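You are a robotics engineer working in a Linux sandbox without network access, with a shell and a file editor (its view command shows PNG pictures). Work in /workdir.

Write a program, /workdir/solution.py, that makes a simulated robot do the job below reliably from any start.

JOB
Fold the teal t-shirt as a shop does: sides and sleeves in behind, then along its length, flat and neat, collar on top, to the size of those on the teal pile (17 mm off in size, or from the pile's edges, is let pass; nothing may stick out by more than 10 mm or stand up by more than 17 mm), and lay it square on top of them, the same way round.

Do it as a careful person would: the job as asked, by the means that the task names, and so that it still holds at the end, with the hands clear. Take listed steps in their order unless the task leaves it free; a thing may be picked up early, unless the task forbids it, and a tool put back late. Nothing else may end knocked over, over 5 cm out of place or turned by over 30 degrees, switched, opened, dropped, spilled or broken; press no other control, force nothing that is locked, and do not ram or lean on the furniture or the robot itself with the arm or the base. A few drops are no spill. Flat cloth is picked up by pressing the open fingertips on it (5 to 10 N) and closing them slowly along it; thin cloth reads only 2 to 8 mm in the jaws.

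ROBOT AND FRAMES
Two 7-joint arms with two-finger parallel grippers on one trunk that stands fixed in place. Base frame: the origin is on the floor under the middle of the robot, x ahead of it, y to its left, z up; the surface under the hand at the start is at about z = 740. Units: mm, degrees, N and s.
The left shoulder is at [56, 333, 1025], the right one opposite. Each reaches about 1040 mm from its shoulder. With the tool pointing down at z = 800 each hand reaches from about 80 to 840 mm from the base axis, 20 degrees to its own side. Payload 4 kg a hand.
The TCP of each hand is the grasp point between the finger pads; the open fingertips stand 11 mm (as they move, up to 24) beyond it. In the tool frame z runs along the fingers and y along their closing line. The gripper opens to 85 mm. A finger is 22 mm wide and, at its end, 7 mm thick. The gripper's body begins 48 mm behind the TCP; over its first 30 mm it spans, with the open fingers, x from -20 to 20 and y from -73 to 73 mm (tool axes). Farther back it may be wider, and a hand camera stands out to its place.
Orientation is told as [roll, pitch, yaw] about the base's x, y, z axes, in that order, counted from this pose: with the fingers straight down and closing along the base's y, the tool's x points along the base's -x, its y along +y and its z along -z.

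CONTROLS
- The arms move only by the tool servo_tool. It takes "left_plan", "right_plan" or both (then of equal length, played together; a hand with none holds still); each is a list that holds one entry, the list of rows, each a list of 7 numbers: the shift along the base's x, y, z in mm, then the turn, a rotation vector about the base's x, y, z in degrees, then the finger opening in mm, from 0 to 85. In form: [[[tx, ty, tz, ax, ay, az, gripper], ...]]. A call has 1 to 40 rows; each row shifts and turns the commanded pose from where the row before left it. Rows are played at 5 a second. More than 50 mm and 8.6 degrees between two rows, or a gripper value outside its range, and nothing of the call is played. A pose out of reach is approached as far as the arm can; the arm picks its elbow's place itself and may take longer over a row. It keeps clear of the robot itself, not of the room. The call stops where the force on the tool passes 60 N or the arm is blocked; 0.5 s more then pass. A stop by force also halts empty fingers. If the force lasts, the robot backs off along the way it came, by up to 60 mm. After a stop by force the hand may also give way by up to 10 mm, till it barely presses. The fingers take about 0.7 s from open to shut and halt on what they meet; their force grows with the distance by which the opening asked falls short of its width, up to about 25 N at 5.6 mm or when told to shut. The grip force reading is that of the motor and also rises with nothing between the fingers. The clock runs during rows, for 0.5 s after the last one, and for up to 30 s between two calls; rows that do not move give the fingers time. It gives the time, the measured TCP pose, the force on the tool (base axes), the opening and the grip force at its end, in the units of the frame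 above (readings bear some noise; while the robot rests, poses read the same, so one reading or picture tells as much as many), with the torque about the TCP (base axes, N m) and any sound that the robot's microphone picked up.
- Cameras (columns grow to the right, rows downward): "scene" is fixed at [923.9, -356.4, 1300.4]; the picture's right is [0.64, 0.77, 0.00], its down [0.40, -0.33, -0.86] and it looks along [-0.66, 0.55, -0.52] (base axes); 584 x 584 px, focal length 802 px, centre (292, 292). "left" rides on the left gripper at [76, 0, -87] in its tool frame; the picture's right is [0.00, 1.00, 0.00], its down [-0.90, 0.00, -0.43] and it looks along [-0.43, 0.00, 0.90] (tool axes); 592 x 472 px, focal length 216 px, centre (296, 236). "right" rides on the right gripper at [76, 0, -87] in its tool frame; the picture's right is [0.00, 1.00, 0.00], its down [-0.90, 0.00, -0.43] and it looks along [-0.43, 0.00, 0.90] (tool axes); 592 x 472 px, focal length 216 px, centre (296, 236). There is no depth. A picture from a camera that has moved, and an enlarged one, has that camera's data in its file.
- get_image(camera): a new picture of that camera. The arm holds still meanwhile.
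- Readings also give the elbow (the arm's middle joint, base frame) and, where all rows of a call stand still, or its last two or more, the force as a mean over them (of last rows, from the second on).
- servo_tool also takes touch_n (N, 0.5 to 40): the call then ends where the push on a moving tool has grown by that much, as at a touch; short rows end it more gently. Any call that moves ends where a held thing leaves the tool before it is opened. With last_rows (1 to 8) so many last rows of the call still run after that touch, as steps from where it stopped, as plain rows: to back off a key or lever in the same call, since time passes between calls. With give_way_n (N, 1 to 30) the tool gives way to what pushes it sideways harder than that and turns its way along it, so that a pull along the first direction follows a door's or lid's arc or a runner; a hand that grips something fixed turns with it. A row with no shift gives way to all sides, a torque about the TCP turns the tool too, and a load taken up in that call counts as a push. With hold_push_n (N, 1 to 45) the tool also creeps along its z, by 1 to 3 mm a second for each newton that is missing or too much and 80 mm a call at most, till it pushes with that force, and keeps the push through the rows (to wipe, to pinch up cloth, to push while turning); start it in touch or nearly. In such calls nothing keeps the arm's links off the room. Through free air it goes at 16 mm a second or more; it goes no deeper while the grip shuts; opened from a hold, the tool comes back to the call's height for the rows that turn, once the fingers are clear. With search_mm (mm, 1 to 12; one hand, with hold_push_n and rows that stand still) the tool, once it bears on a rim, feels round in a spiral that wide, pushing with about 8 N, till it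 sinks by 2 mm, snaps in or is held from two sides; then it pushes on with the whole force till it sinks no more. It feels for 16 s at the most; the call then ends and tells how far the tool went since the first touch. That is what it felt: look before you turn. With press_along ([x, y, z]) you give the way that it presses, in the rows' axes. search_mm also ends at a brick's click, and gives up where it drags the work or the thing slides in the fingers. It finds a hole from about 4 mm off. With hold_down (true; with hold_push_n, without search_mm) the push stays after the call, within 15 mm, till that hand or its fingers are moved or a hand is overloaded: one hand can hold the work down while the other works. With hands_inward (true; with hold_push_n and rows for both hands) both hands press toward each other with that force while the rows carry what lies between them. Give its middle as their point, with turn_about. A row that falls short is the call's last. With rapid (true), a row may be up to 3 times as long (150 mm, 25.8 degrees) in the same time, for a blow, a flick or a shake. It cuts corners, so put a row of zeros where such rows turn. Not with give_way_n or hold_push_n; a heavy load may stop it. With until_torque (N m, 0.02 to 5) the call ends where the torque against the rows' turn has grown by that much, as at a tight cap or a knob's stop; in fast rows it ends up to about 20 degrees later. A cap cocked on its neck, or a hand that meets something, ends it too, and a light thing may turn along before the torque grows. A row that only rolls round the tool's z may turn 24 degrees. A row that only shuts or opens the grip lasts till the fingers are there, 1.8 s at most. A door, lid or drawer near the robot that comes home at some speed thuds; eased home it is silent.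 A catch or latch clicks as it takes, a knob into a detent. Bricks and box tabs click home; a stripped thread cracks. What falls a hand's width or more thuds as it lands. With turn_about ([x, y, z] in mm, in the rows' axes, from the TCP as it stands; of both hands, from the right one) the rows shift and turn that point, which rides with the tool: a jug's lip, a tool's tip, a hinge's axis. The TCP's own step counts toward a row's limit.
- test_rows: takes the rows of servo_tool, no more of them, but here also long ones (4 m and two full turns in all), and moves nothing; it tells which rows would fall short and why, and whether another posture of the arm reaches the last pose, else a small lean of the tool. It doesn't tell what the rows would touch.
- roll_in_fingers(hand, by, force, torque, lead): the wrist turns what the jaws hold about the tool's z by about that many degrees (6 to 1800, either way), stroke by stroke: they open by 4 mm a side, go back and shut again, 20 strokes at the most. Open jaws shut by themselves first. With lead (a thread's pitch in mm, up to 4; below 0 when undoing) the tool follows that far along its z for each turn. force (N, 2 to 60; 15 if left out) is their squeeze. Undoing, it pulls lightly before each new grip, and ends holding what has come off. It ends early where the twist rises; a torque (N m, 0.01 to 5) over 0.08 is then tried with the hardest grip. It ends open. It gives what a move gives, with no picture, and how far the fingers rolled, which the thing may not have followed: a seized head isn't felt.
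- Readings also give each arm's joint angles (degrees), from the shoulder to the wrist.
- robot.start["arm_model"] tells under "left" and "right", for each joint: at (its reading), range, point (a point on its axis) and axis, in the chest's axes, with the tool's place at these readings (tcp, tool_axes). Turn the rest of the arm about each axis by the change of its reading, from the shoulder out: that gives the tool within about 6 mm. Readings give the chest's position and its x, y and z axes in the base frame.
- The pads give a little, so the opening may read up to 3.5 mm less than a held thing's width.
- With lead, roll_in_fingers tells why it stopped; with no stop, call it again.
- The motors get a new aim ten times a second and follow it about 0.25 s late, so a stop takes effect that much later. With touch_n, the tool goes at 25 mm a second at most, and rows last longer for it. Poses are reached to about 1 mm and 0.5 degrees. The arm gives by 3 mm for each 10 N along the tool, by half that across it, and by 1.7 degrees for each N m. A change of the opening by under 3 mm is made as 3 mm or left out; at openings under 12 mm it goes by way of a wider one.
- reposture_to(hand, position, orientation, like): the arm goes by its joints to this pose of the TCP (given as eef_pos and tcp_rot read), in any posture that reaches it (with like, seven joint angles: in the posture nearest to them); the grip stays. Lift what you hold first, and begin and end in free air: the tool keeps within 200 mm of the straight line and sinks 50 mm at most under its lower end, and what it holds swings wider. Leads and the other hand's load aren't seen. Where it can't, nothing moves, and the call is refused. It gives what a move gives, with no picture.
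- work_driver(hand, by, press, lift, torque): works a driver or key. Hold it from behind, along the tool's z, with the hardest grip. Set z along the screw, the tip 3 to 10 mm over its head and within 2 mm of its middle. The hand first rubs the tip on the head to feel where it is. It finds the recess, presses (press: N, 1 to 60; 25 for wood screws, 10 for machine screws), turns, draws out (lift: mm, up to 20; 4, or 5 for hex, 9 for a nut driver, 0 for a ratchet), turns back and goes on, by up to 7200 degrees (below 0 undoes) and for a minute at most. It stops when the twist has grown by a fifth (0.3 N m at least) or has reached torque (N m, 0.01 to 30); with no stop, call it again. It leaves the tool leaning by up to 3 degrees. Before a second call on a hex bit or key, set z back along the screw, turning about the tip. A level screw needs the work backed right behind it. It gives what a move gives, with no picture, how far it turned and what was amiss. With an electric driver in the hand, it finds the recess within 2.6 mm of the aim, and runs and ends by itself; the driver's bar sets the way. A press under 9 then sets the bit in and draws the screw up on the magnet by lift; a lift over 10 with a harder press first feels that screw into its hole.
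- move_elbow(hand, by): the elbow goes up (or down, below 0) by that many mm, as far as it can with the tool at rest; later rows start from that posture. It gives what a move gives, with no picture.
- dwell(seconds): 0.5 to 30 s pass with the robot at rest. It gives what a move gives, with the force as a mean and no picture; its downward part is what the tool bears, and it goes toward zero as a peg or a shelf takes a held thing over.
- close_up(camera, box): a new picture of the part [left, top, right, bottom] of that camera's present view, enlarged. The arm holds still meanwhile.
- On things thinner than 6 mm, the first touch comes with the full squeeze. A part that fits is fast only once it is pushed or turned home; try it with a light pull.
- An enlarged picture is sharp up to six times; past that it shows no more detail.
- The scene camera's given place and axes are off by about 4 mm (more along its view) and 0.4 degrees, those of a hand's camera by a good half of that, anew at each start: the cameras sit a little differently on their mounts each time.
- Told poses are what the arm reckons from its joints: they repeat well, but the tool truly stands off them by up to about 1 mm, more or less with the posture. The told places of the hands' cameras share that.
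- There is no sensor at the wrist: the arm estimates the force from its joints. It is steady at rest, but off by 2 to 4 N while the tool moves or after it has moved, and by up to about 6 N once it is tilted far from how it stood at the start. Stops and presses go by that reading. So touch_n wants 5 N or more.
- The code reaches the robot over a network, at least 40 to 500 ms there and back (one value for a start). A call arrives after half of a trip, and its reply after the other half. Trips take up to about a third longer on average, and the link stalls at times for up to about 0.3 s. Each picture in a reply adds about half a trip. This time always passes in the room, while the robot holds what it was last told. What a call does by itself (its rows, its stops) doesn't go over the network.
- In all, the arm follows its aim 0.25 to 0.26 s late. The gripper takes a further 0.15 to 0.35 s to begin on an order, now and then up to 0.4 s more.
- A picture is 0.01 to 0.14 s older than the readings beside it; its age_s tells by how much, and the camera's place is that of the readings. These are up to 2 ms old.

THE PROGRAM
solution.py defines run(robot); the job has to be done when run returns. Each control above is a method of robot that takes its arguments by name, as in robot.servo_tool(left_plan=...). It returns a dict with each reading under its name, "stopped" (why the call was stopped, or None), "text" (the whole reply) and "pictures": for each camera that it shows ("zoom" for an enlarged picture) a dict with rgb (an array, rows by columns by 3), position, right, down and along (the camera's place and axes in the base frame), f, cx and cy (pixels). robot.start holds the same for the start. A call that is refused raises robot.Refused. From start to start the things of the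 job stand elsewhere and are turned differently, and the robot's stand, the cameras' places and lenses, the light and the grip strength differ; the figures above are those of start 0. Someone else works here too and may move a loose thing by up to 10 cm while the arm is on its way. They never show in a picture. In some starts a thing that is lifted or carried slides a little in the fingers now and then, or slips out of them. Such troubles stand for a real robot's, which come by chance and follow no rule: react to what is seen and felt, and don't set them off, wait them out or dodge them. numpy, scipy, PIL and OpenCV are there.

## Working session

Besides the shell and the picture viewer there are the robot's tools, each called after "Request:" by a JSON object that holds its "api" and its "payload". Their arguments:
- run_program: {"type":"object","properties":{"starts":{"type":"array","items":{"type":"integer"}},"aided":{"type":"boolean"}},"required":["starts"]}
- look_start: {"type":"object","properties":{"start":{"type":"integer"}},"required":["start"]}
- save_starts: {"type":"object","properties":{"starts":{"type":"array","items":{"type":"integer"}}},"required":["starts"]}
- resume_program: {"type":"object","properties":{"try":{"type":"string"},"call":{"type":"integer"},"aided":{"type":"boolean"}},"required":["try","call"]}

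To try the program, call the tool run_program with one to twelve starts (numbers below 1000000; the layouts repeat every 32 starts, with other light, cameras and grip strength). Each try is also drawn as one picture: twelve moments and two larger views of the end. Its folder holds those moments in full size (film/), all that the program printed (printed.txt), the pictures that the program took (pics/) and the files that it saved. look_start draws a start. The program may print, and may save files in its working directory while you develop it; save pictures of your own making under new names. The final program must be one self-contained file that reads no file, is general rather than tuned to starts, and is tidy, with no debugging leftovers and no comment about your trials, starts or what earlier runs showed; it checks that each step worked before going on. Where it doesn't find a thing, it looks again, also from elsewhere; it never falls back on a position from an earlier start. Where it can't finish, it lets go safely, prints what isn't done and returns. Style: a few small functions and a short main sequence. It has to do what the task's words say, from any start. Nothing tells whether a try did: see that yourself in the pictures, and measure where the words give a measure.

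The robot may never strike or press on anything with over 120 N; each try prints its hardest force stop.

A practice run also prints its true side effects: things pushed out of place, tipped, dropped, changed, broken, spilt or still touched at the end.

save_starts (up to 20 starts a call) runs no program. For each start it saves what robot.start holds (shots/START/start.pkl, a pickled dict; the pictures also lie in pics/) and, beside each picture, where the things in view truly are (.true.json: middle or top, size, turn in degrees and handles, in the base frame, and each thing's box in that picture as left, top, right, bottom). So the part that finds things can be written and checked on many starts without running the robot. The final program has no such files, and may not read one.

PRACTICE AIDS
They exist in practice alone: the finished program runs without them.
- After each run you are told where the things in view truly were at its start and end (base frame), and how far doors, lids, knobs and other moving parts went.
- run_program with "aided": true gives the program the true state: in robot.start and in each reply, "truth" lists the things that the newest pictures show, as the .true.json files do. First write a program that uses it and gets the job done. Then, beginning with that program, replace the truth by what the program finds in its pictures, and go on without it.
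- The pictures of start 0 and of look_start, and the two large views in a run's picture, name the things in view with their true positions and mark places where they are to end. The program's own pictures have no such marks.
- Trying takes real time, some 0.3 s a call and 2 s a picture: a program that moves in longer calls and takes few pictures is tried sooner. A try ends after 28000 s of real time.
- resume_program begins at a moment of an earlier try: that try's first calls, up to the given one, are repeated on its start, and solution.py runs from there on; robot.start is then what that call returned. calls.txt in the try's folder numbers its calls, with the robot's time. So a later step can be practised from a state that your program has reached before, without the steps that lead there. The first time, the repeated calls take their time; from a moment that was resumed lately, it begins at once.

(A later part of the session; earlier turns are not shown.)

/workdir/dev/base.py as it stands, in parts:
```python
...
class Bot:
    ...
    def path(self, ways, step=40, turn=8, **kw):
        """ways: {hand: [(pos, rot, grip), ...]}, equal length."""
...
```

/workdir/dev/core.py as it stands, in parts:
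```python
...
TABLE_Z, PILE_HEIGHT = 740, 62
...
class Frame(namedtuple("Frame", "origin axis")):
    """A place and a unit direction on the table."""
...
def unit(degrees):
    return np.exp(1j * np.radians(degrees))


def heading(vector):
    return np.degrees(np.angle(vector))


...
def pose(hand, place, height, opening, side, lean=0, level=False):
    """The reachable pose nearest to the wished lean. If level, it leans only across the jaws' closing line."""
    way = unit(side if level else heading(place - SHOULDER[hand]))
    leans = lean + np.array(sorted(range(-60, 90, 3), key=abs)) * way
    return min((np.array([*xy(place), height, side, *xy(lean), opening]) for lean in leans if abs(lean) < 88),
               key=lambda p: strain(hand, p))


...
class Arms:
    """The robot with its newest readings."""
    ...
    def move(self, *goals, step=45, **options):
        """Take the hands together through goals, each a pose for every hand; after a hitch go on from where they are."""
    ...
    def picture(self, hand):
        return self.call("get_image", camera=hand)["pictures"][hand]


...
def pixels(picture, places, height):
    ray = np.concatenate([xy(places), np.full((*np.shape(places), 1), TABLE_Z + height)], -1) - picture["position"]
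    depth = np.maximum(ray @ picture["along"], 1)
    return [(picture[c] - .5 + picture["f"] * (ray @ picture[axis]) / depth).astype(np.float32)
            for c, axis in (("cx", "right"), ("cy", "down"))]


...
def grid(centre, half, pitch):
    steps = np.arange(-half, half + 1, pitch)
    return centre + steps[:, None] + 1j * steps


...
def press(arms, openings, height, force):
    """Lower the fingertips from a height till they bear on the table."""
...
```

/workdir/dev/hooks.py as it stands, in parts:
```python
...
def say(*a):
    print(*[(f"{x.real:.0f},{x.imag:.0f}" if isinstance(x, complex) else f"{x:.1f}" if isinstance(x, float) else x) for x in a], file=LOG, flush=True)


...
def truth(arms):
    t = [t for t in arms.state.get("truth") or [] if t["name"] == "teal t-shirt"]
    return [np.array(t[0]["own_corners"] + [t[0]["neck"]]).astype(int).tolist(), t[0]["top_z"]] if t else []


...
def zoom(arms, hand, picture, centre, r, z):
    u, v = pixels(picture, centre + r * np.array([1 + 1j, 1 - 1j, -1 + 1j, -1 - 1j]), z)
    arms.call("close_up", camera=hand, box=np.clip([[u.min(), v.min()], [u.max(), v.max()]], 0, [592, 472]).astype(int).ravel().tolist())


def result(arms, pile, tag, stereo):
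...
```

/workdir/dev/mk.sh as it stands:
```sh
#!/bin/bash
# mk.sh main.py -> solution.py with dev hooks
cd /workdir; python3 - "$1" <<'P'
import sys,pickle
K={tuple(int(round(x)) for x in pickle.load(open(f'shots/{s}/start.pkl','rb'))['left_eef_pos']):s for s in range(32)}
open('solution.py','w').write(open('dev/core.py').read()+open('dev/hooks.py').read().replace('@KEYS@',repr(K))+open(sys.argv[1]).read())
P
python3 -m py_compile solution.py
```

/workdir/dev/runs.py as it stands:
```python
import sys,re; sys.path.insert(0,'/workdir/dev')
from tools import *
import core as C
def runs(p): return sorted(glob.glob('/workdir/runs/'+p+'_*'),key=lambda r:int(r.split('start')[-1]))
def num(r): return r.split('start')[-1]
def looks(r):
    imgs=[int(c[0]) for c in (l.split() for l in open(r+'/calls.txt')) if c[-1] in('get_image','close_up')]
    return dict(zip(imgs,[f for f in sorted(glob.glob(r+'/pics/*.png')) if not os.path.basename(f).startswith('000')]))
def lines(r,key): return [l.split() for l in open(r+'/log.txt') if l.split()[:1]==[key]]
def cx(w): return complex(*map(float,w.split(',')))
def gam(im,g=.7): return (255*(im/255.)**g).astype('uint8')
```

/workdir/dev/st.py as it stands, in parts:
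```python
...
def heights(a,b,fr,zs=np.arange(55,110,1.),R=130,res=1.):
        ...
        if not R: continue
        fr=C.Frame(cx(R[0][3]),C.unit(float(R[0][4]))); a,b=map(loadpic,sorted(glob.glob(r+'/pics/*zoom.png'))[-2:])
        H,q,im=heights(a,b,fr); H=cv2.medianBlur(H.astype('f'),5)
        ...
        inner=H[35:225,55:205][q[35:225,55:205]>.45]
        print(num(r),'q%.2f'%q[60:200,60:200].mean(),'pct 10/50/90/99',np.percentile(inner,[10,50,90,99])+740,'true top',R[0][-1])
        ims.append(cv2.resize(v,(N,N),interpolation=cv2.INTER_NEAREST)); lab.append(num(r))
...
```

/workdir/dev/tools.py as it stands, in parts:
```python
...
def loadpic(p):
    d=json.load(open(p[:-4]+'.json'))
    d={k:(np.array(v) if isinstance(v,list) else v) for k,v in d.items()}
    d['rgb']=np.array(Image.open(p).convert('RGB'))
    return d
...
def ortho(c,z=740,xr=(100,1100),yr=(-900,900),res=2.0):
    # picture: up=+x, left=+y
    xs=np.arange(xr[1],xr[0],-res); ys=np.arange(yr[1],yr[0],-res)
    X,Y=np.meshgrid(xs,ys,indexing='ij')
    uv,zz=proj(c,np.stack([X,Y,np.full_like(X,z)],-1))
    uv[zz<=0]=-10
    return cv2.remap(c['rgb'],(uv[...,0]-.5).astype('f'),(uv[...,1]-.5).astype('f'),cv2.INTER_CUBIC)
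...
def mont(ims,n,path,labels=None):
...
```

View /tmp/o.jpg

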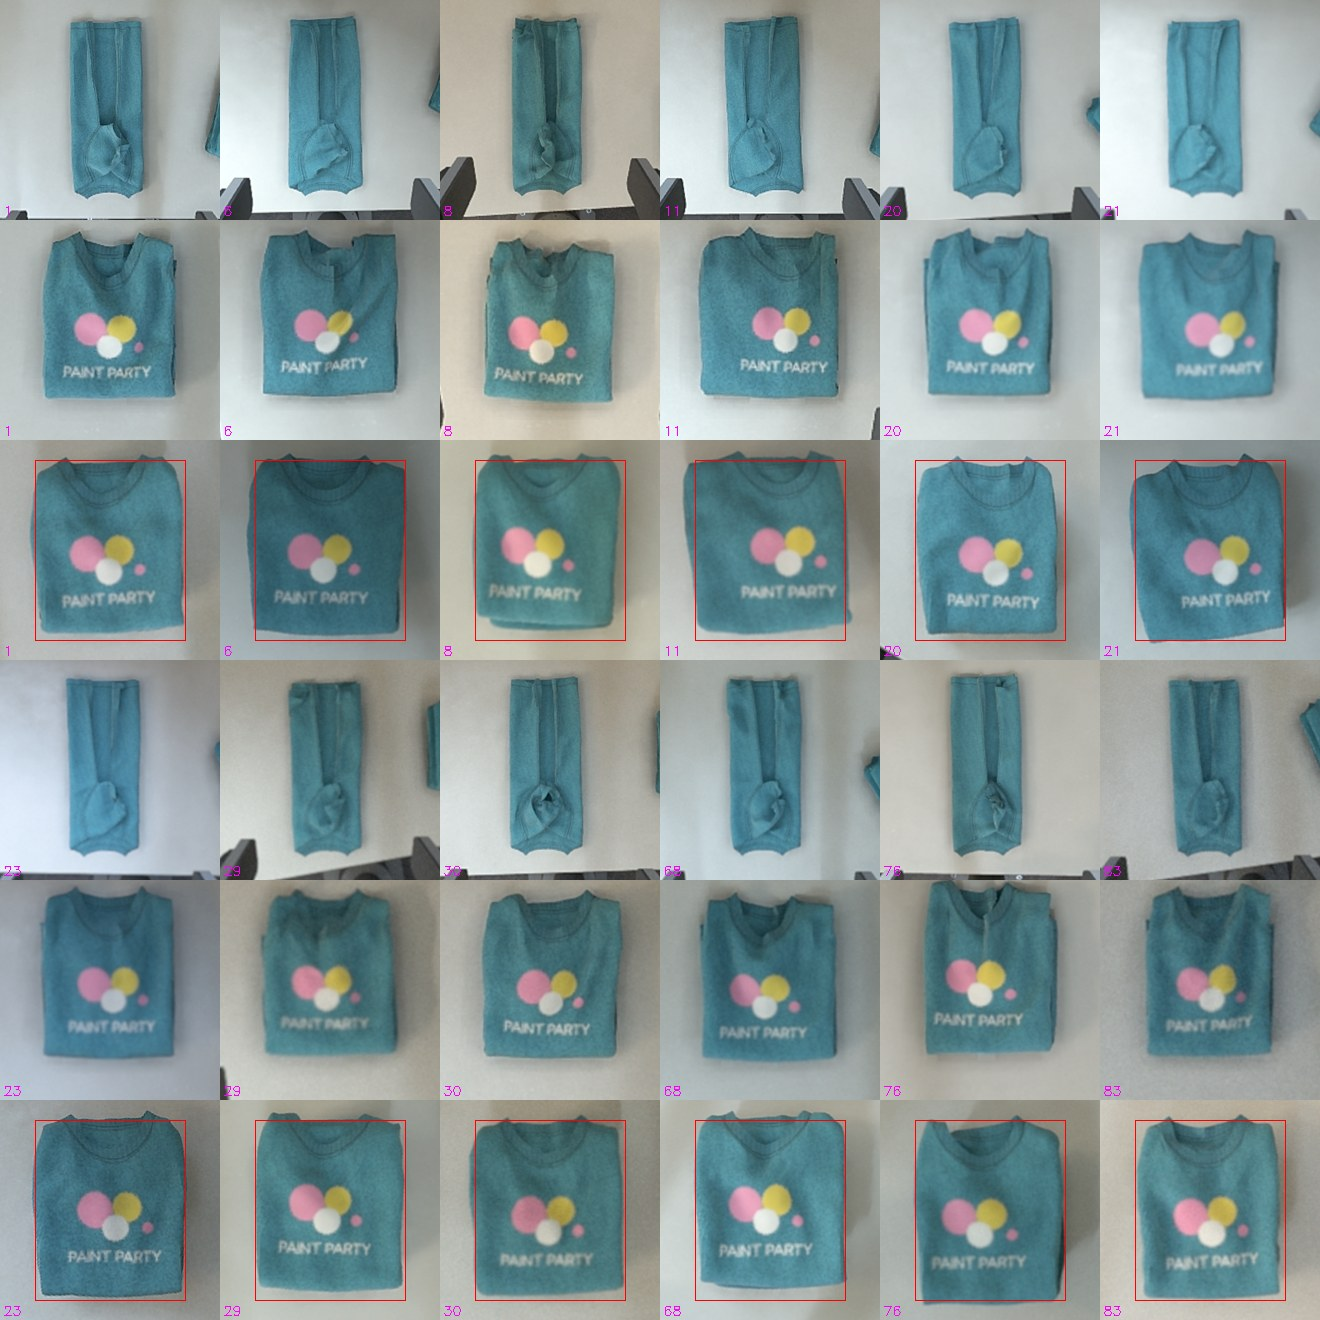

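```bash
cd /workdir/dev; cat > st2.py <<'E'
from st import *
rows=[];N=int(sys.argv[2]); which=sys.argv[3].split(',')
for r in runs(sys.argv[1]):
    col=[]; Z=sorted(glob.glob(r+'/pics/*zoom.png'))
    for tag,pair in (('L',Z[-4:-2]),('F',Z[-2:])):
        R=[w for w in lines(r,'RESULT') if w[2]==tag]
        if not R or tag not in which: continue
        fr=C.Frame(cx(R[0][3]),C.unit(float(R[0][4]))); a,b=map(loadpic,pair)
        H,q,im=heights(a,b,fr); H=cv2.medianBlur(H.astype('f'),5)
        v=cv2.applyColorMap(np.clip((H-72)*255/32,0,255).astype('uint8'),cv2.COLORMAP_JET)[...,::-1].copy(); v[q<.45]=0
        inner=H[35:225,55:205][q[35:225,55:205]>.45]
        print(num(r),tag,'pct 10/50/90/99',np.percentile(inner,[10,50,90,99])+740,'true',R[0][-1],end=' | ')
        v=cv2.resize(v,(N,N),interpolation=cv2.INTER_NEAREST); cv2.putText(v,num(r)+tag,(3,N-5),0,.45,(255,255,255),1); col.append(v)
    print()
    if col: rows.append(col)
out=[]
for i in range(0,len(rows),6):
    for k in range(len(which)): out+=[c[k] for c in rows[i:i+6]]+[np.zeros((N,N,3),'uint8')]*(6-len(rows[i:i+6]))
mont(out,6,'/tmp/o.jpg')
E
python3 st2.py 028 200 L,F; grep -h -B1 "SHORT" ../runs/028_start{8,11,20}/log.txt | cut -c1-260; grep -h -A12 "> push_pile" ../runs/028_start6/log.txt | cut -c1-120 | grep -v "^[0-9]* *$" | head -8
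```

```text
1 L pct 10/50/90/99 [817. 827. 834. 842.] true 847.0 | 1 F pct 10/50/90/99 [816. 822. 827. 831.] true 836.0 | 
6 L pct 10/50/90/99 [821. 828. 835. 841.] true 842.0 | 6 F pct 10/50/90/99 [820. 824. 830. 833.] true 833.0 | 
8 L pct 10/50/90/99 [824. 829. 841. 848.] true 852.0 | 8 F pct 10/50/90/99 [819. 824. 831. 836.] true 838.0 | 
11 L pct 10/50/90/99 [826. 832. 841. 846.] true 844.0 | 11 F pct 10/50/90/99 [821. 826. 833. 837.] true 838.0 | 
20 L pct 10/50/90/99 [818. 827. 836. 842.] true 846.0 | 20 F pct 10/50/90/99 [814. 822. 828. 833.] true 836.0 | 
21 L pct 10/50/90/99 [816. 827. 834. 838.] true 845.0 | 21 F pct 10/50/90/99 [812. 820. 825. 829.] true 840.0 | 
23 L pct 10/50/90/99 [821. 832. 840. 845.] true 845.0 | 23 F pct 10/50/90/99 [819. 825. 831. 834.] true 834.0 | 
29 L pct 10/50/90/99 [818. 829. 840. 848.] true 850.0 | 29 F pct 10/50/90/99 [818. 823. 830. 834.] true 836.0 | 
30 L pct 10/50/90/99 [819. 827. 838. 846.] true 848.0 | 30 F pct 10/50/90/99 [815. 820. 827. 832.] true 835.0 | 
68 L pct 10/50/90/99 [825. 831. 840. 846.] true 845.0 | 68 F pct 10/50/90/99 [822. 825. 832. 836.] true 836.0 | 
76 L pct 10/50/90/99 [818. 830. 835. 836.] true 837.0 | 76 F pct 10/50/90/99 [815. 823. 829. 832.] true 832.0 | 
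83 L pct 10/50/90/99 [821. 830. 839. 847.] true 849.0 | 83 F pct 10/50/90/99 [819. 824. 831. 836.] true 835.0 | 
> turn_in 41
42[124|1684] L 565,-188,59,-25,t25 F-2,2,-1 g2.8/27 j43,53,-11 R 847,-136,25,-1,t23 F0,0,-0 g2.8/27 j16,68,5  left hand SHORT: row 3 (row 3: the arm would meet the other arm; short by 10.0 mm and 1.0 degrees)
--
> drag 38
39[112|1303] L 588,-91,65,-22,t25 F0,1,0 g37.6/0 j41,47,-1 R 863,6,128,3,t37 F-0,-1,1 g38.0/0 j26,64,-2  left hand SHORT: row 19 (row 19: the arm would meet the other arm; short by 4.0 mm and 0.0 degrees)
--
> turn_in 45
46[131|1646] L 581,30,76,-10,t28 F1,-1,-0 g3.6/26 j7,41,-24 R 865,-16,32,3,t41 F-2,-0,1 g3.6/9 j34,73,13  right hand SHORT: row 11 (row 11: the arm would meet the other arm; short by 4.0 mm and 1.0 degrees)
--
48[133|1688] L 581,30,75,-10,t28 F2,-2,-1 g3.6/26 j11,40,-18  move_elbow
49[135|1708] L 581,51,59,-8,t28 F-0,-1,-1 g3.6/26 j5,42,-21 R 864,-12,29,3,t42 F1,1,2 g3.6/9 j36,73,15  right hand SHORT: row 1 (row 1: the arm would meet the other arm; short by 10.0 mm and 3.0 degrees)
--
> drag 36
37[125|1622] L 580,-26,68,-28,t25 F-1,-0,-1 g38.4/0 j40,42,6 R 869,32,128,-2,t43 F1,-3,0 g38.0/0 j34,65,13  left hand SHORT: row 20 (row 20: the arm would meet the other arm; short by 22.0 mm and 0.0 degrees)
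--
> turn_in 43
44[142|1828] L 584,66,85,-16,t28 F-2,1,-1 g3.0/41 j5,39,-18 R 868,9,28,-3,t45 F1,-4,2 g2.7/40 j35,73,10  left hand SHORT: row 12 (row 12: the arm would meet the other arm; short by 11.0 mm and 1.0 degrees)
--
> turn_in 54
55[172|2134] L 864,188,39,-4,t27 F-1,1,-0 g2.3/41 j7,69,-21 R 580,248,83,16,t25 F2,-1,-0 g3.4/41 j49,58,-4  right hand SHORT: row 5 (row 5: the arm would meet the other arm; short by 20.0 mm and 2.0 degrees)
> push_pile 66
67[187|2324] R 636,-485,10,71,t0 F1,-2,1 g85.0/1 j-14,56,3 
68[189|2330] R 643,-460,8,71,t0 F1,2,-1 g85.0/0 j-11,56,4 
69[191|2332] R 644,-461,180,71,t0 F-0,-2,-0 g84.6/0 j-11,44,3 
70[193|2335] L 498,333,290,-0,t9 F0,0,0 g85.0/0 j0,12,1 R 626,-337,320,-0,t9 F-0,-2,0 g85.0/0 j10,30,20 
  FIND 71 right 686,-337 h-0 z53 face True s -124..112 t -105..105 [[808, 27, 758], [822, -18, 749], [788, 42, 761], [73
pile 681,-335 -15.5
> take_packet 71
```

View /tmp/o.jpg

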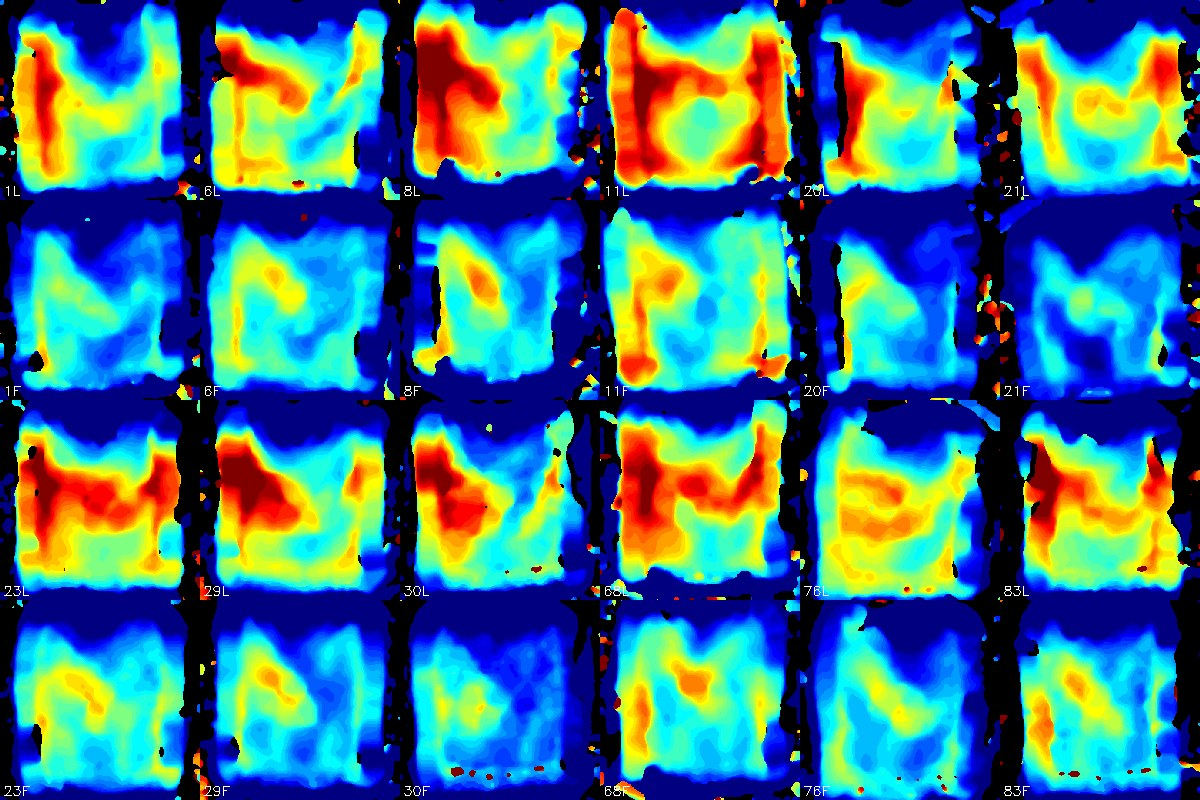

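```bash
cd /workdir/dev; grep -n "RESULT\|^> check" ../runs/028_start8/log.txt | cut -c1-80; tail -3 ../runs/028_start8/calls.txt; cat > r8.py <<'E'


def main(robot):
    arms = Arms(robot)
    pile = Frame(593 - 384j, unit(-5))

    def pats(tag, items, force=12):
        tops = []
        for place, gap, yaw in items:
            above = {"right": pose("right", pile(place), PILE_HEIGHT + 50, gap, heading(pile.axis) + yaw, 0, True)}
            arms.move(above, above)
            press(arms, {"right": gap}, 48, force)
            arms.move(above)
            arms.picture("right")
            tops += truth(arms)[1:]
        say("NOTE Z", *[f"{z - 800:.0f}" for z in tops])
        result(arms, pile, tag, True)

    pats("A", [(-85 + 42j, 60, 0), (-85 - 42j, 60, 0), (-25 + 42j, 60, 0)])
    pats("B", [(35 + 25j, 12, 0), (20 + 15j, 12, 0), (50 + 35j, 12, 0)])
    pats("C", [(35 + 25j, 30, 35), (35 + 25j, 30, -55), (10 + 10j, 30, 35)], 28)
E
./mk.sh dev/r8.py
```

```text
93:  RESULT 84 L 592,-384 -5.0 [[685, -354, 810], [682, -428, 814], [622, -356, 
136:  RESULT 139 F 593,-384 -5.0 [[688, -356, 809], [687, -424, 811], [626, -358
138:> check_stack 139
139 296.9 s get_image
140 298.0 s servo_tool
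141 298.3 s get_image
```

Request:
{"api": "resume_program", "payload": {"try": "028_start8", "call": 141, "aided": true}}

```text
start 8: the program ran to its end; ended at 383 s after 67 calls; force stops 0; side effects: none; picture: runs/029_start8/film.png
truly, at the start (base frame, mm): teal t-shirt middle [631.0, -62.0, 764.0], its own corners (two of the hem, then the upper outer ends) [[619.0, -33.0, 741.0], [611.0, -57.0, 741.0], [662.0, -106.0, 741.0], [548.0, -59.0, 747.0]], the middle of its top edge [691.0, -52.0, 750.0], 23% lying open; folded teal t-shirt middle [592.0, -384.0, 792.0], turned -95.0 degrees; folded teal t-shirt middle [598.0, -382.0, 771.0], turned -94.0 degrees; folded teal t-shirt middle [592.0, -390.0, 750.0], turned -97.0 degrees
truly, at the end (base frame, mm): teal t-shirt middle [601.0, -374.0, 814.0], its own corners (two of the hem, then the upper outer ends) [[688.0, -354.0, 809.0], [686.0, -422.0, 811.0], [627.0, -356.0, 823.0], [605.0, -365.0, 819.0]], the middle of its top edge [713.0, -383.0, 796.0], 27% lying open; folded teal t-shirt middle [594.0, -384.0, 792.0], turned -95.0 degrees; folded teal t-shirt middle [598.0, -382.0, 771.0], turned -94.0 degrees; folded teal t-shirt middle [592.0, -390.0, 750.0], turned -97.0 degrees
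```

```bash
cd /workdir/dev; grep NOTE ../runs/029_start8/log.txt; cat > st3.py <<'E'
from st import *
r=runs(sys.argv[1])[0]; Z=sorted(glob.glob(r+'/pics/*zoom.png')); out=[]
for i,R in enumerate(lines(r,'RESULT')):
    fr=C.Frame(cx(R[3]),C.unit(float(R[4]))); a,b=map(loadpic,Z[2*i:2*i+2])
    H,q,im=heights(a,b,fr); H=cv2.medianBlur(H.astype('f'),5)
    v=cv2.applyColorMap(np.clip((H-72)*255/32,0,255).astype('uint8'),cv2.COLORMAP_JET)[...,::-1].copy(); v[q<.45]=0
    inner=H[35:225,55:205][q[35:225,55:205]>.45]; print(R[2],np.percentile(inner,[10,50,90,99])+740,R[-1]); out.append(v)
mont(out+[gam(im)],5,'/tmp/o.jpg')
E
python3 st3.py 029
```

```text
NOTE Z 35 35 36
NOTE A -102..120 92/80 96/82 95/87 max 98/90 pile+0+0 z836
NOTE Z 34 33 35
NOTE B -102..119 94/78 98/82 96/87 max 99/88 pile+1+0 z835
NOTE Z 34 34 34
NOTE C -102..119 94/78 99/81 97/85 max 100/88 pile+1+0 z834
A [819. 824. 831. 836.] 836.0
B [820. 825. 832. 837.] 835.0
C [818. 823. 830. 833.] 834.0
```

View /tmp/o.jpg

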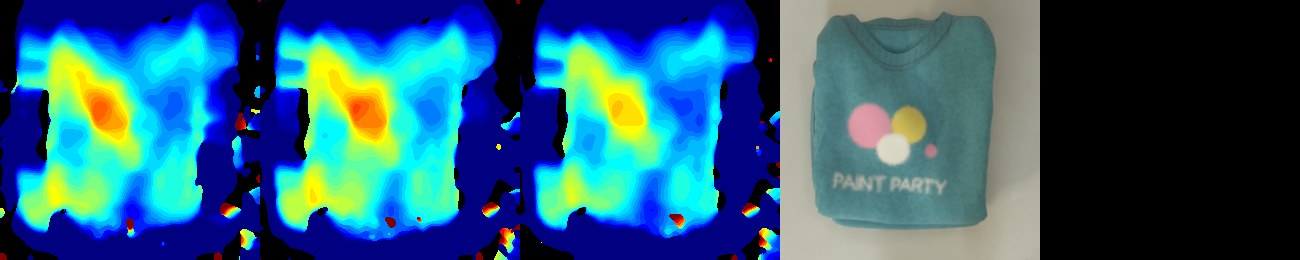

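```bash
cd /workdir/dev; python3 - <<'E'
from runs import *
import pickle
L=pickle.load(open('layouts.pkl','rb')); print(L[3])
print(ls:=sorted(glob.glob('/workdir/runs/*_start3')+glob.glob('/workdir/runs/*_start35')))
ims=[]
for f in sorted(glob.glob('/workdir/shots/3/pics/*.png')):
    c=loadpic(f); ims.append(ortho(c,740,(0,1300),(-900,700),2.6))
im=ims[0].copy()
for k in ims[1:]: m=im.sum(2)==0; im[m]=k[m]
r=ls[-1]; fs=[f for f in sorted(glob.glob(r+'/pics/*.png')) if 'scene' not in f]; print([os.path.basename(f) for f in fs[:6]])
a=[ortho(loadpic(f),740,(0,1300),(-900,700),2.6) for f in fs[2:4]]
mont([grid(gam(i),(0,1300),(-900,700),2.6,200) for i in (ims[-1],a[0])],2,'/tmp/o.jpg')
E
```

```text
(3, array([ 541., -419.]), [285.0, -692.0], -76.0, np.float64(-45.0), np.float64(443.32250993908565), np.float64(352.76702730475887))
['/workdir/runs/009_start3']
['000_left.png', '000_right.png', '002_left.png', '003_right.png', '006_left.png', '007_zoom.png']
```

View /tmp/o.jpg

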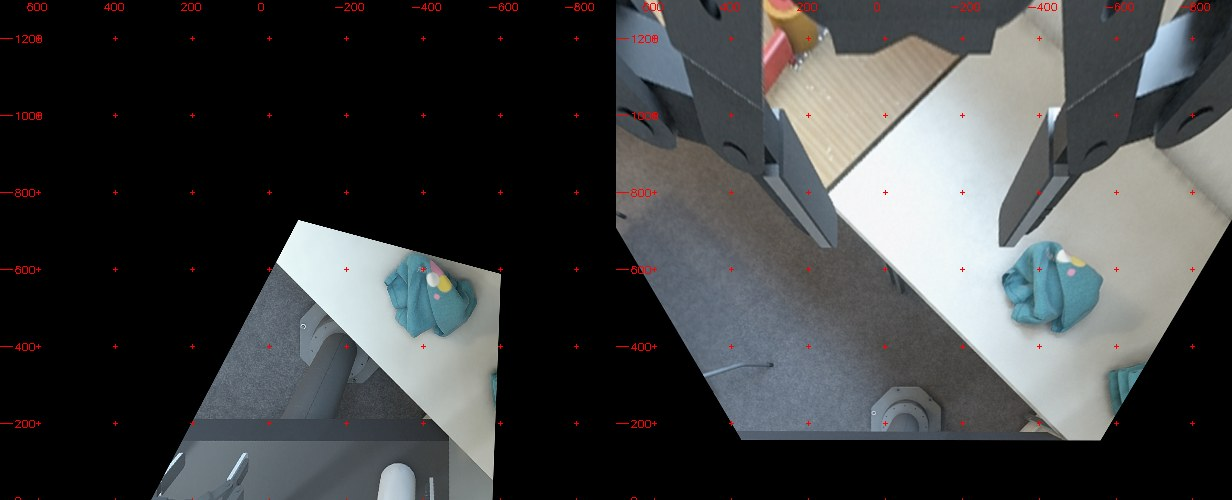

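```bash
cd /workdir; ls runs/028_start23 runs/028_start23/film; ls runs/028_start23/pics | tail -5
```

```text
runs/028_start23:
calls.txt
film
film.png
log.txt
pics
printed.txt
solution.py

runs/028_start23/film:
00_0s.png
01_23s.png
02_45s.png
03_64s.png
04_82s.png
05_100s.png
06_135s.png
07_160s.png
08_192s.png
09_224s.png
10_264s.png
11_297s.png
173_zoom.png
175_right.json
175_right.png
177_right.json
177_right.png
```

View /workdir/runs/028_start23/film.png

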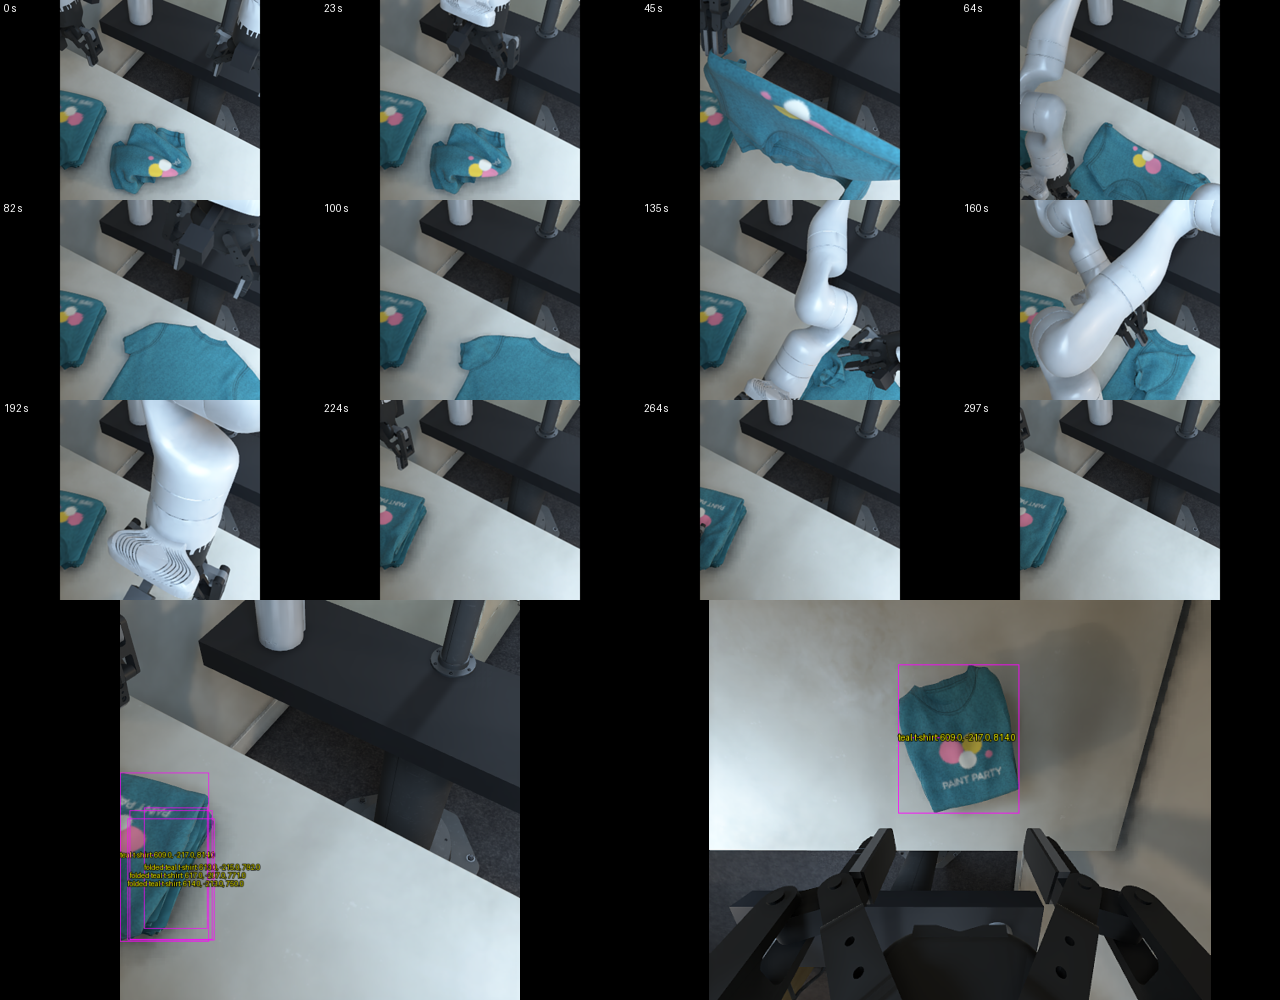

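```bash
cd /workdir/dev; cat > st4.py <<'E'
from runs import *
import time
blur=lambda x,s:cv2.GaussianBlur(x,(0,0),s)
def relief(zooms,pile,s1=1.2,s2=4,sw=6):
    local,heights=C.grid(0,110,1),np.arange(62,122)
    weaves=[]
    for zoom in zooms:
        light=zoom['rgb'].astype('f').mean(-1)
        weave=blur(light,s1)-blur(light,s2)
        weave/=np.sqrt(blur(weave**2,s2)+1e-6)
        weaves.append([cv2.remap(weave,*C.pixels(zoom,pile(local),z),cv2.INTER_LINEAR) for z in heights])
    match=np.array([blur(a*b,sw) for a,b in zip(*weaves)])
    return local,heights[match.argmax(0)],match.max(0)
if __name__=='__main__':
  out=[];N=150; res=[]
  for tag in 'LF':
    for r in runs(sys.argv[1]):
        Z=sorted(glob.glob(r+'/pics/*zoom.png')); pair=Z[-4:-2] if tag=='L' else Z[-2:]
        R=[w for w in lines(r,'RESULT') if w[2]==tag][0]; fr=C.Frame(cx(R[3]),C.unit(float(R[4])))
        t=time.time(); l,H,q=relief(list(map(loadpic,pair)),fr,*map(float,sys.argv[2:5]))
        H=np.where(q>float(sys.argv[5]),H,0).astype('uint8'); H2=cv2.morphologyEx(H,cv2.MORPH_OPEN,np.ones((7,7)))
        v=cv2.applyColorMap(np.clip((H2-72.)*255/32,0,255).astype('uint8'),cv2.COLORMAP_JET)[::-1,::-1,::-1].copy(); v[H2[::-1,::-1]==0]=0
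        m=H2*(abs(l.imag)<80)*(l.real>-100); p=l.flat[m.argmax()]
        print(num(r)+tag,int(m.max())+740,R[-1][:-2],'(%d,%d)'%(p.real,p.imag),'q%.2f'%np.median(q),end=' | ')
        out.append(cv2.resize(v,(N,N),interpolation=cv2.INTER_NEAREST))
    print()
  mont(out,8,'/tmp/o.jpg'); print(time.time()-t)
E
python3 st4.py 028 1.2 4 6 .35
```

```text
1L 843 847 (2,73) q0.62 | 6L 843 842 (31,74) q0.65 | 8L 854 852 (-86,1) q0.64 | 11L 849 844 (14,76) q0.62 | 20L 843 846 (-47,69) q0.59 | 21L 841 845 (34,-79) q0.66 | 23L 846 845 (9,70) q0.58 | 29L 849 850 (20,67) q0.62 | 30L 858 848 (-91,-51) q0.56 | 68L 846 845 (9,68) q0.65 | 76L 852 837 (-99,2) q0.63 | 83L 854 849 (-94,-59) q0.56 | 
1F 833 836 (-85,71) q0.65 | 6F 833 833 (15,22) q0.68 | 8F 853 838 (-86,-31) q0.64 | 11F 840 838 (-84,-79) q0.67 | 20F 833 836 (-68,68) q0.63 | 21F 832 840 (-77,-77) q0.67 | 23F 842 834 (107,-24) q0.59 | 29F 836 836 (106,-11) q0.65 | 30F 854 835 (-96,22) q0.58 | 68F 836 836 (-25,71) q0.68 | 76F 847 832 (-99,-52) q0.65 | 83F 855 835 (-99,24) q0.57 | 
0.1632976531982422
```

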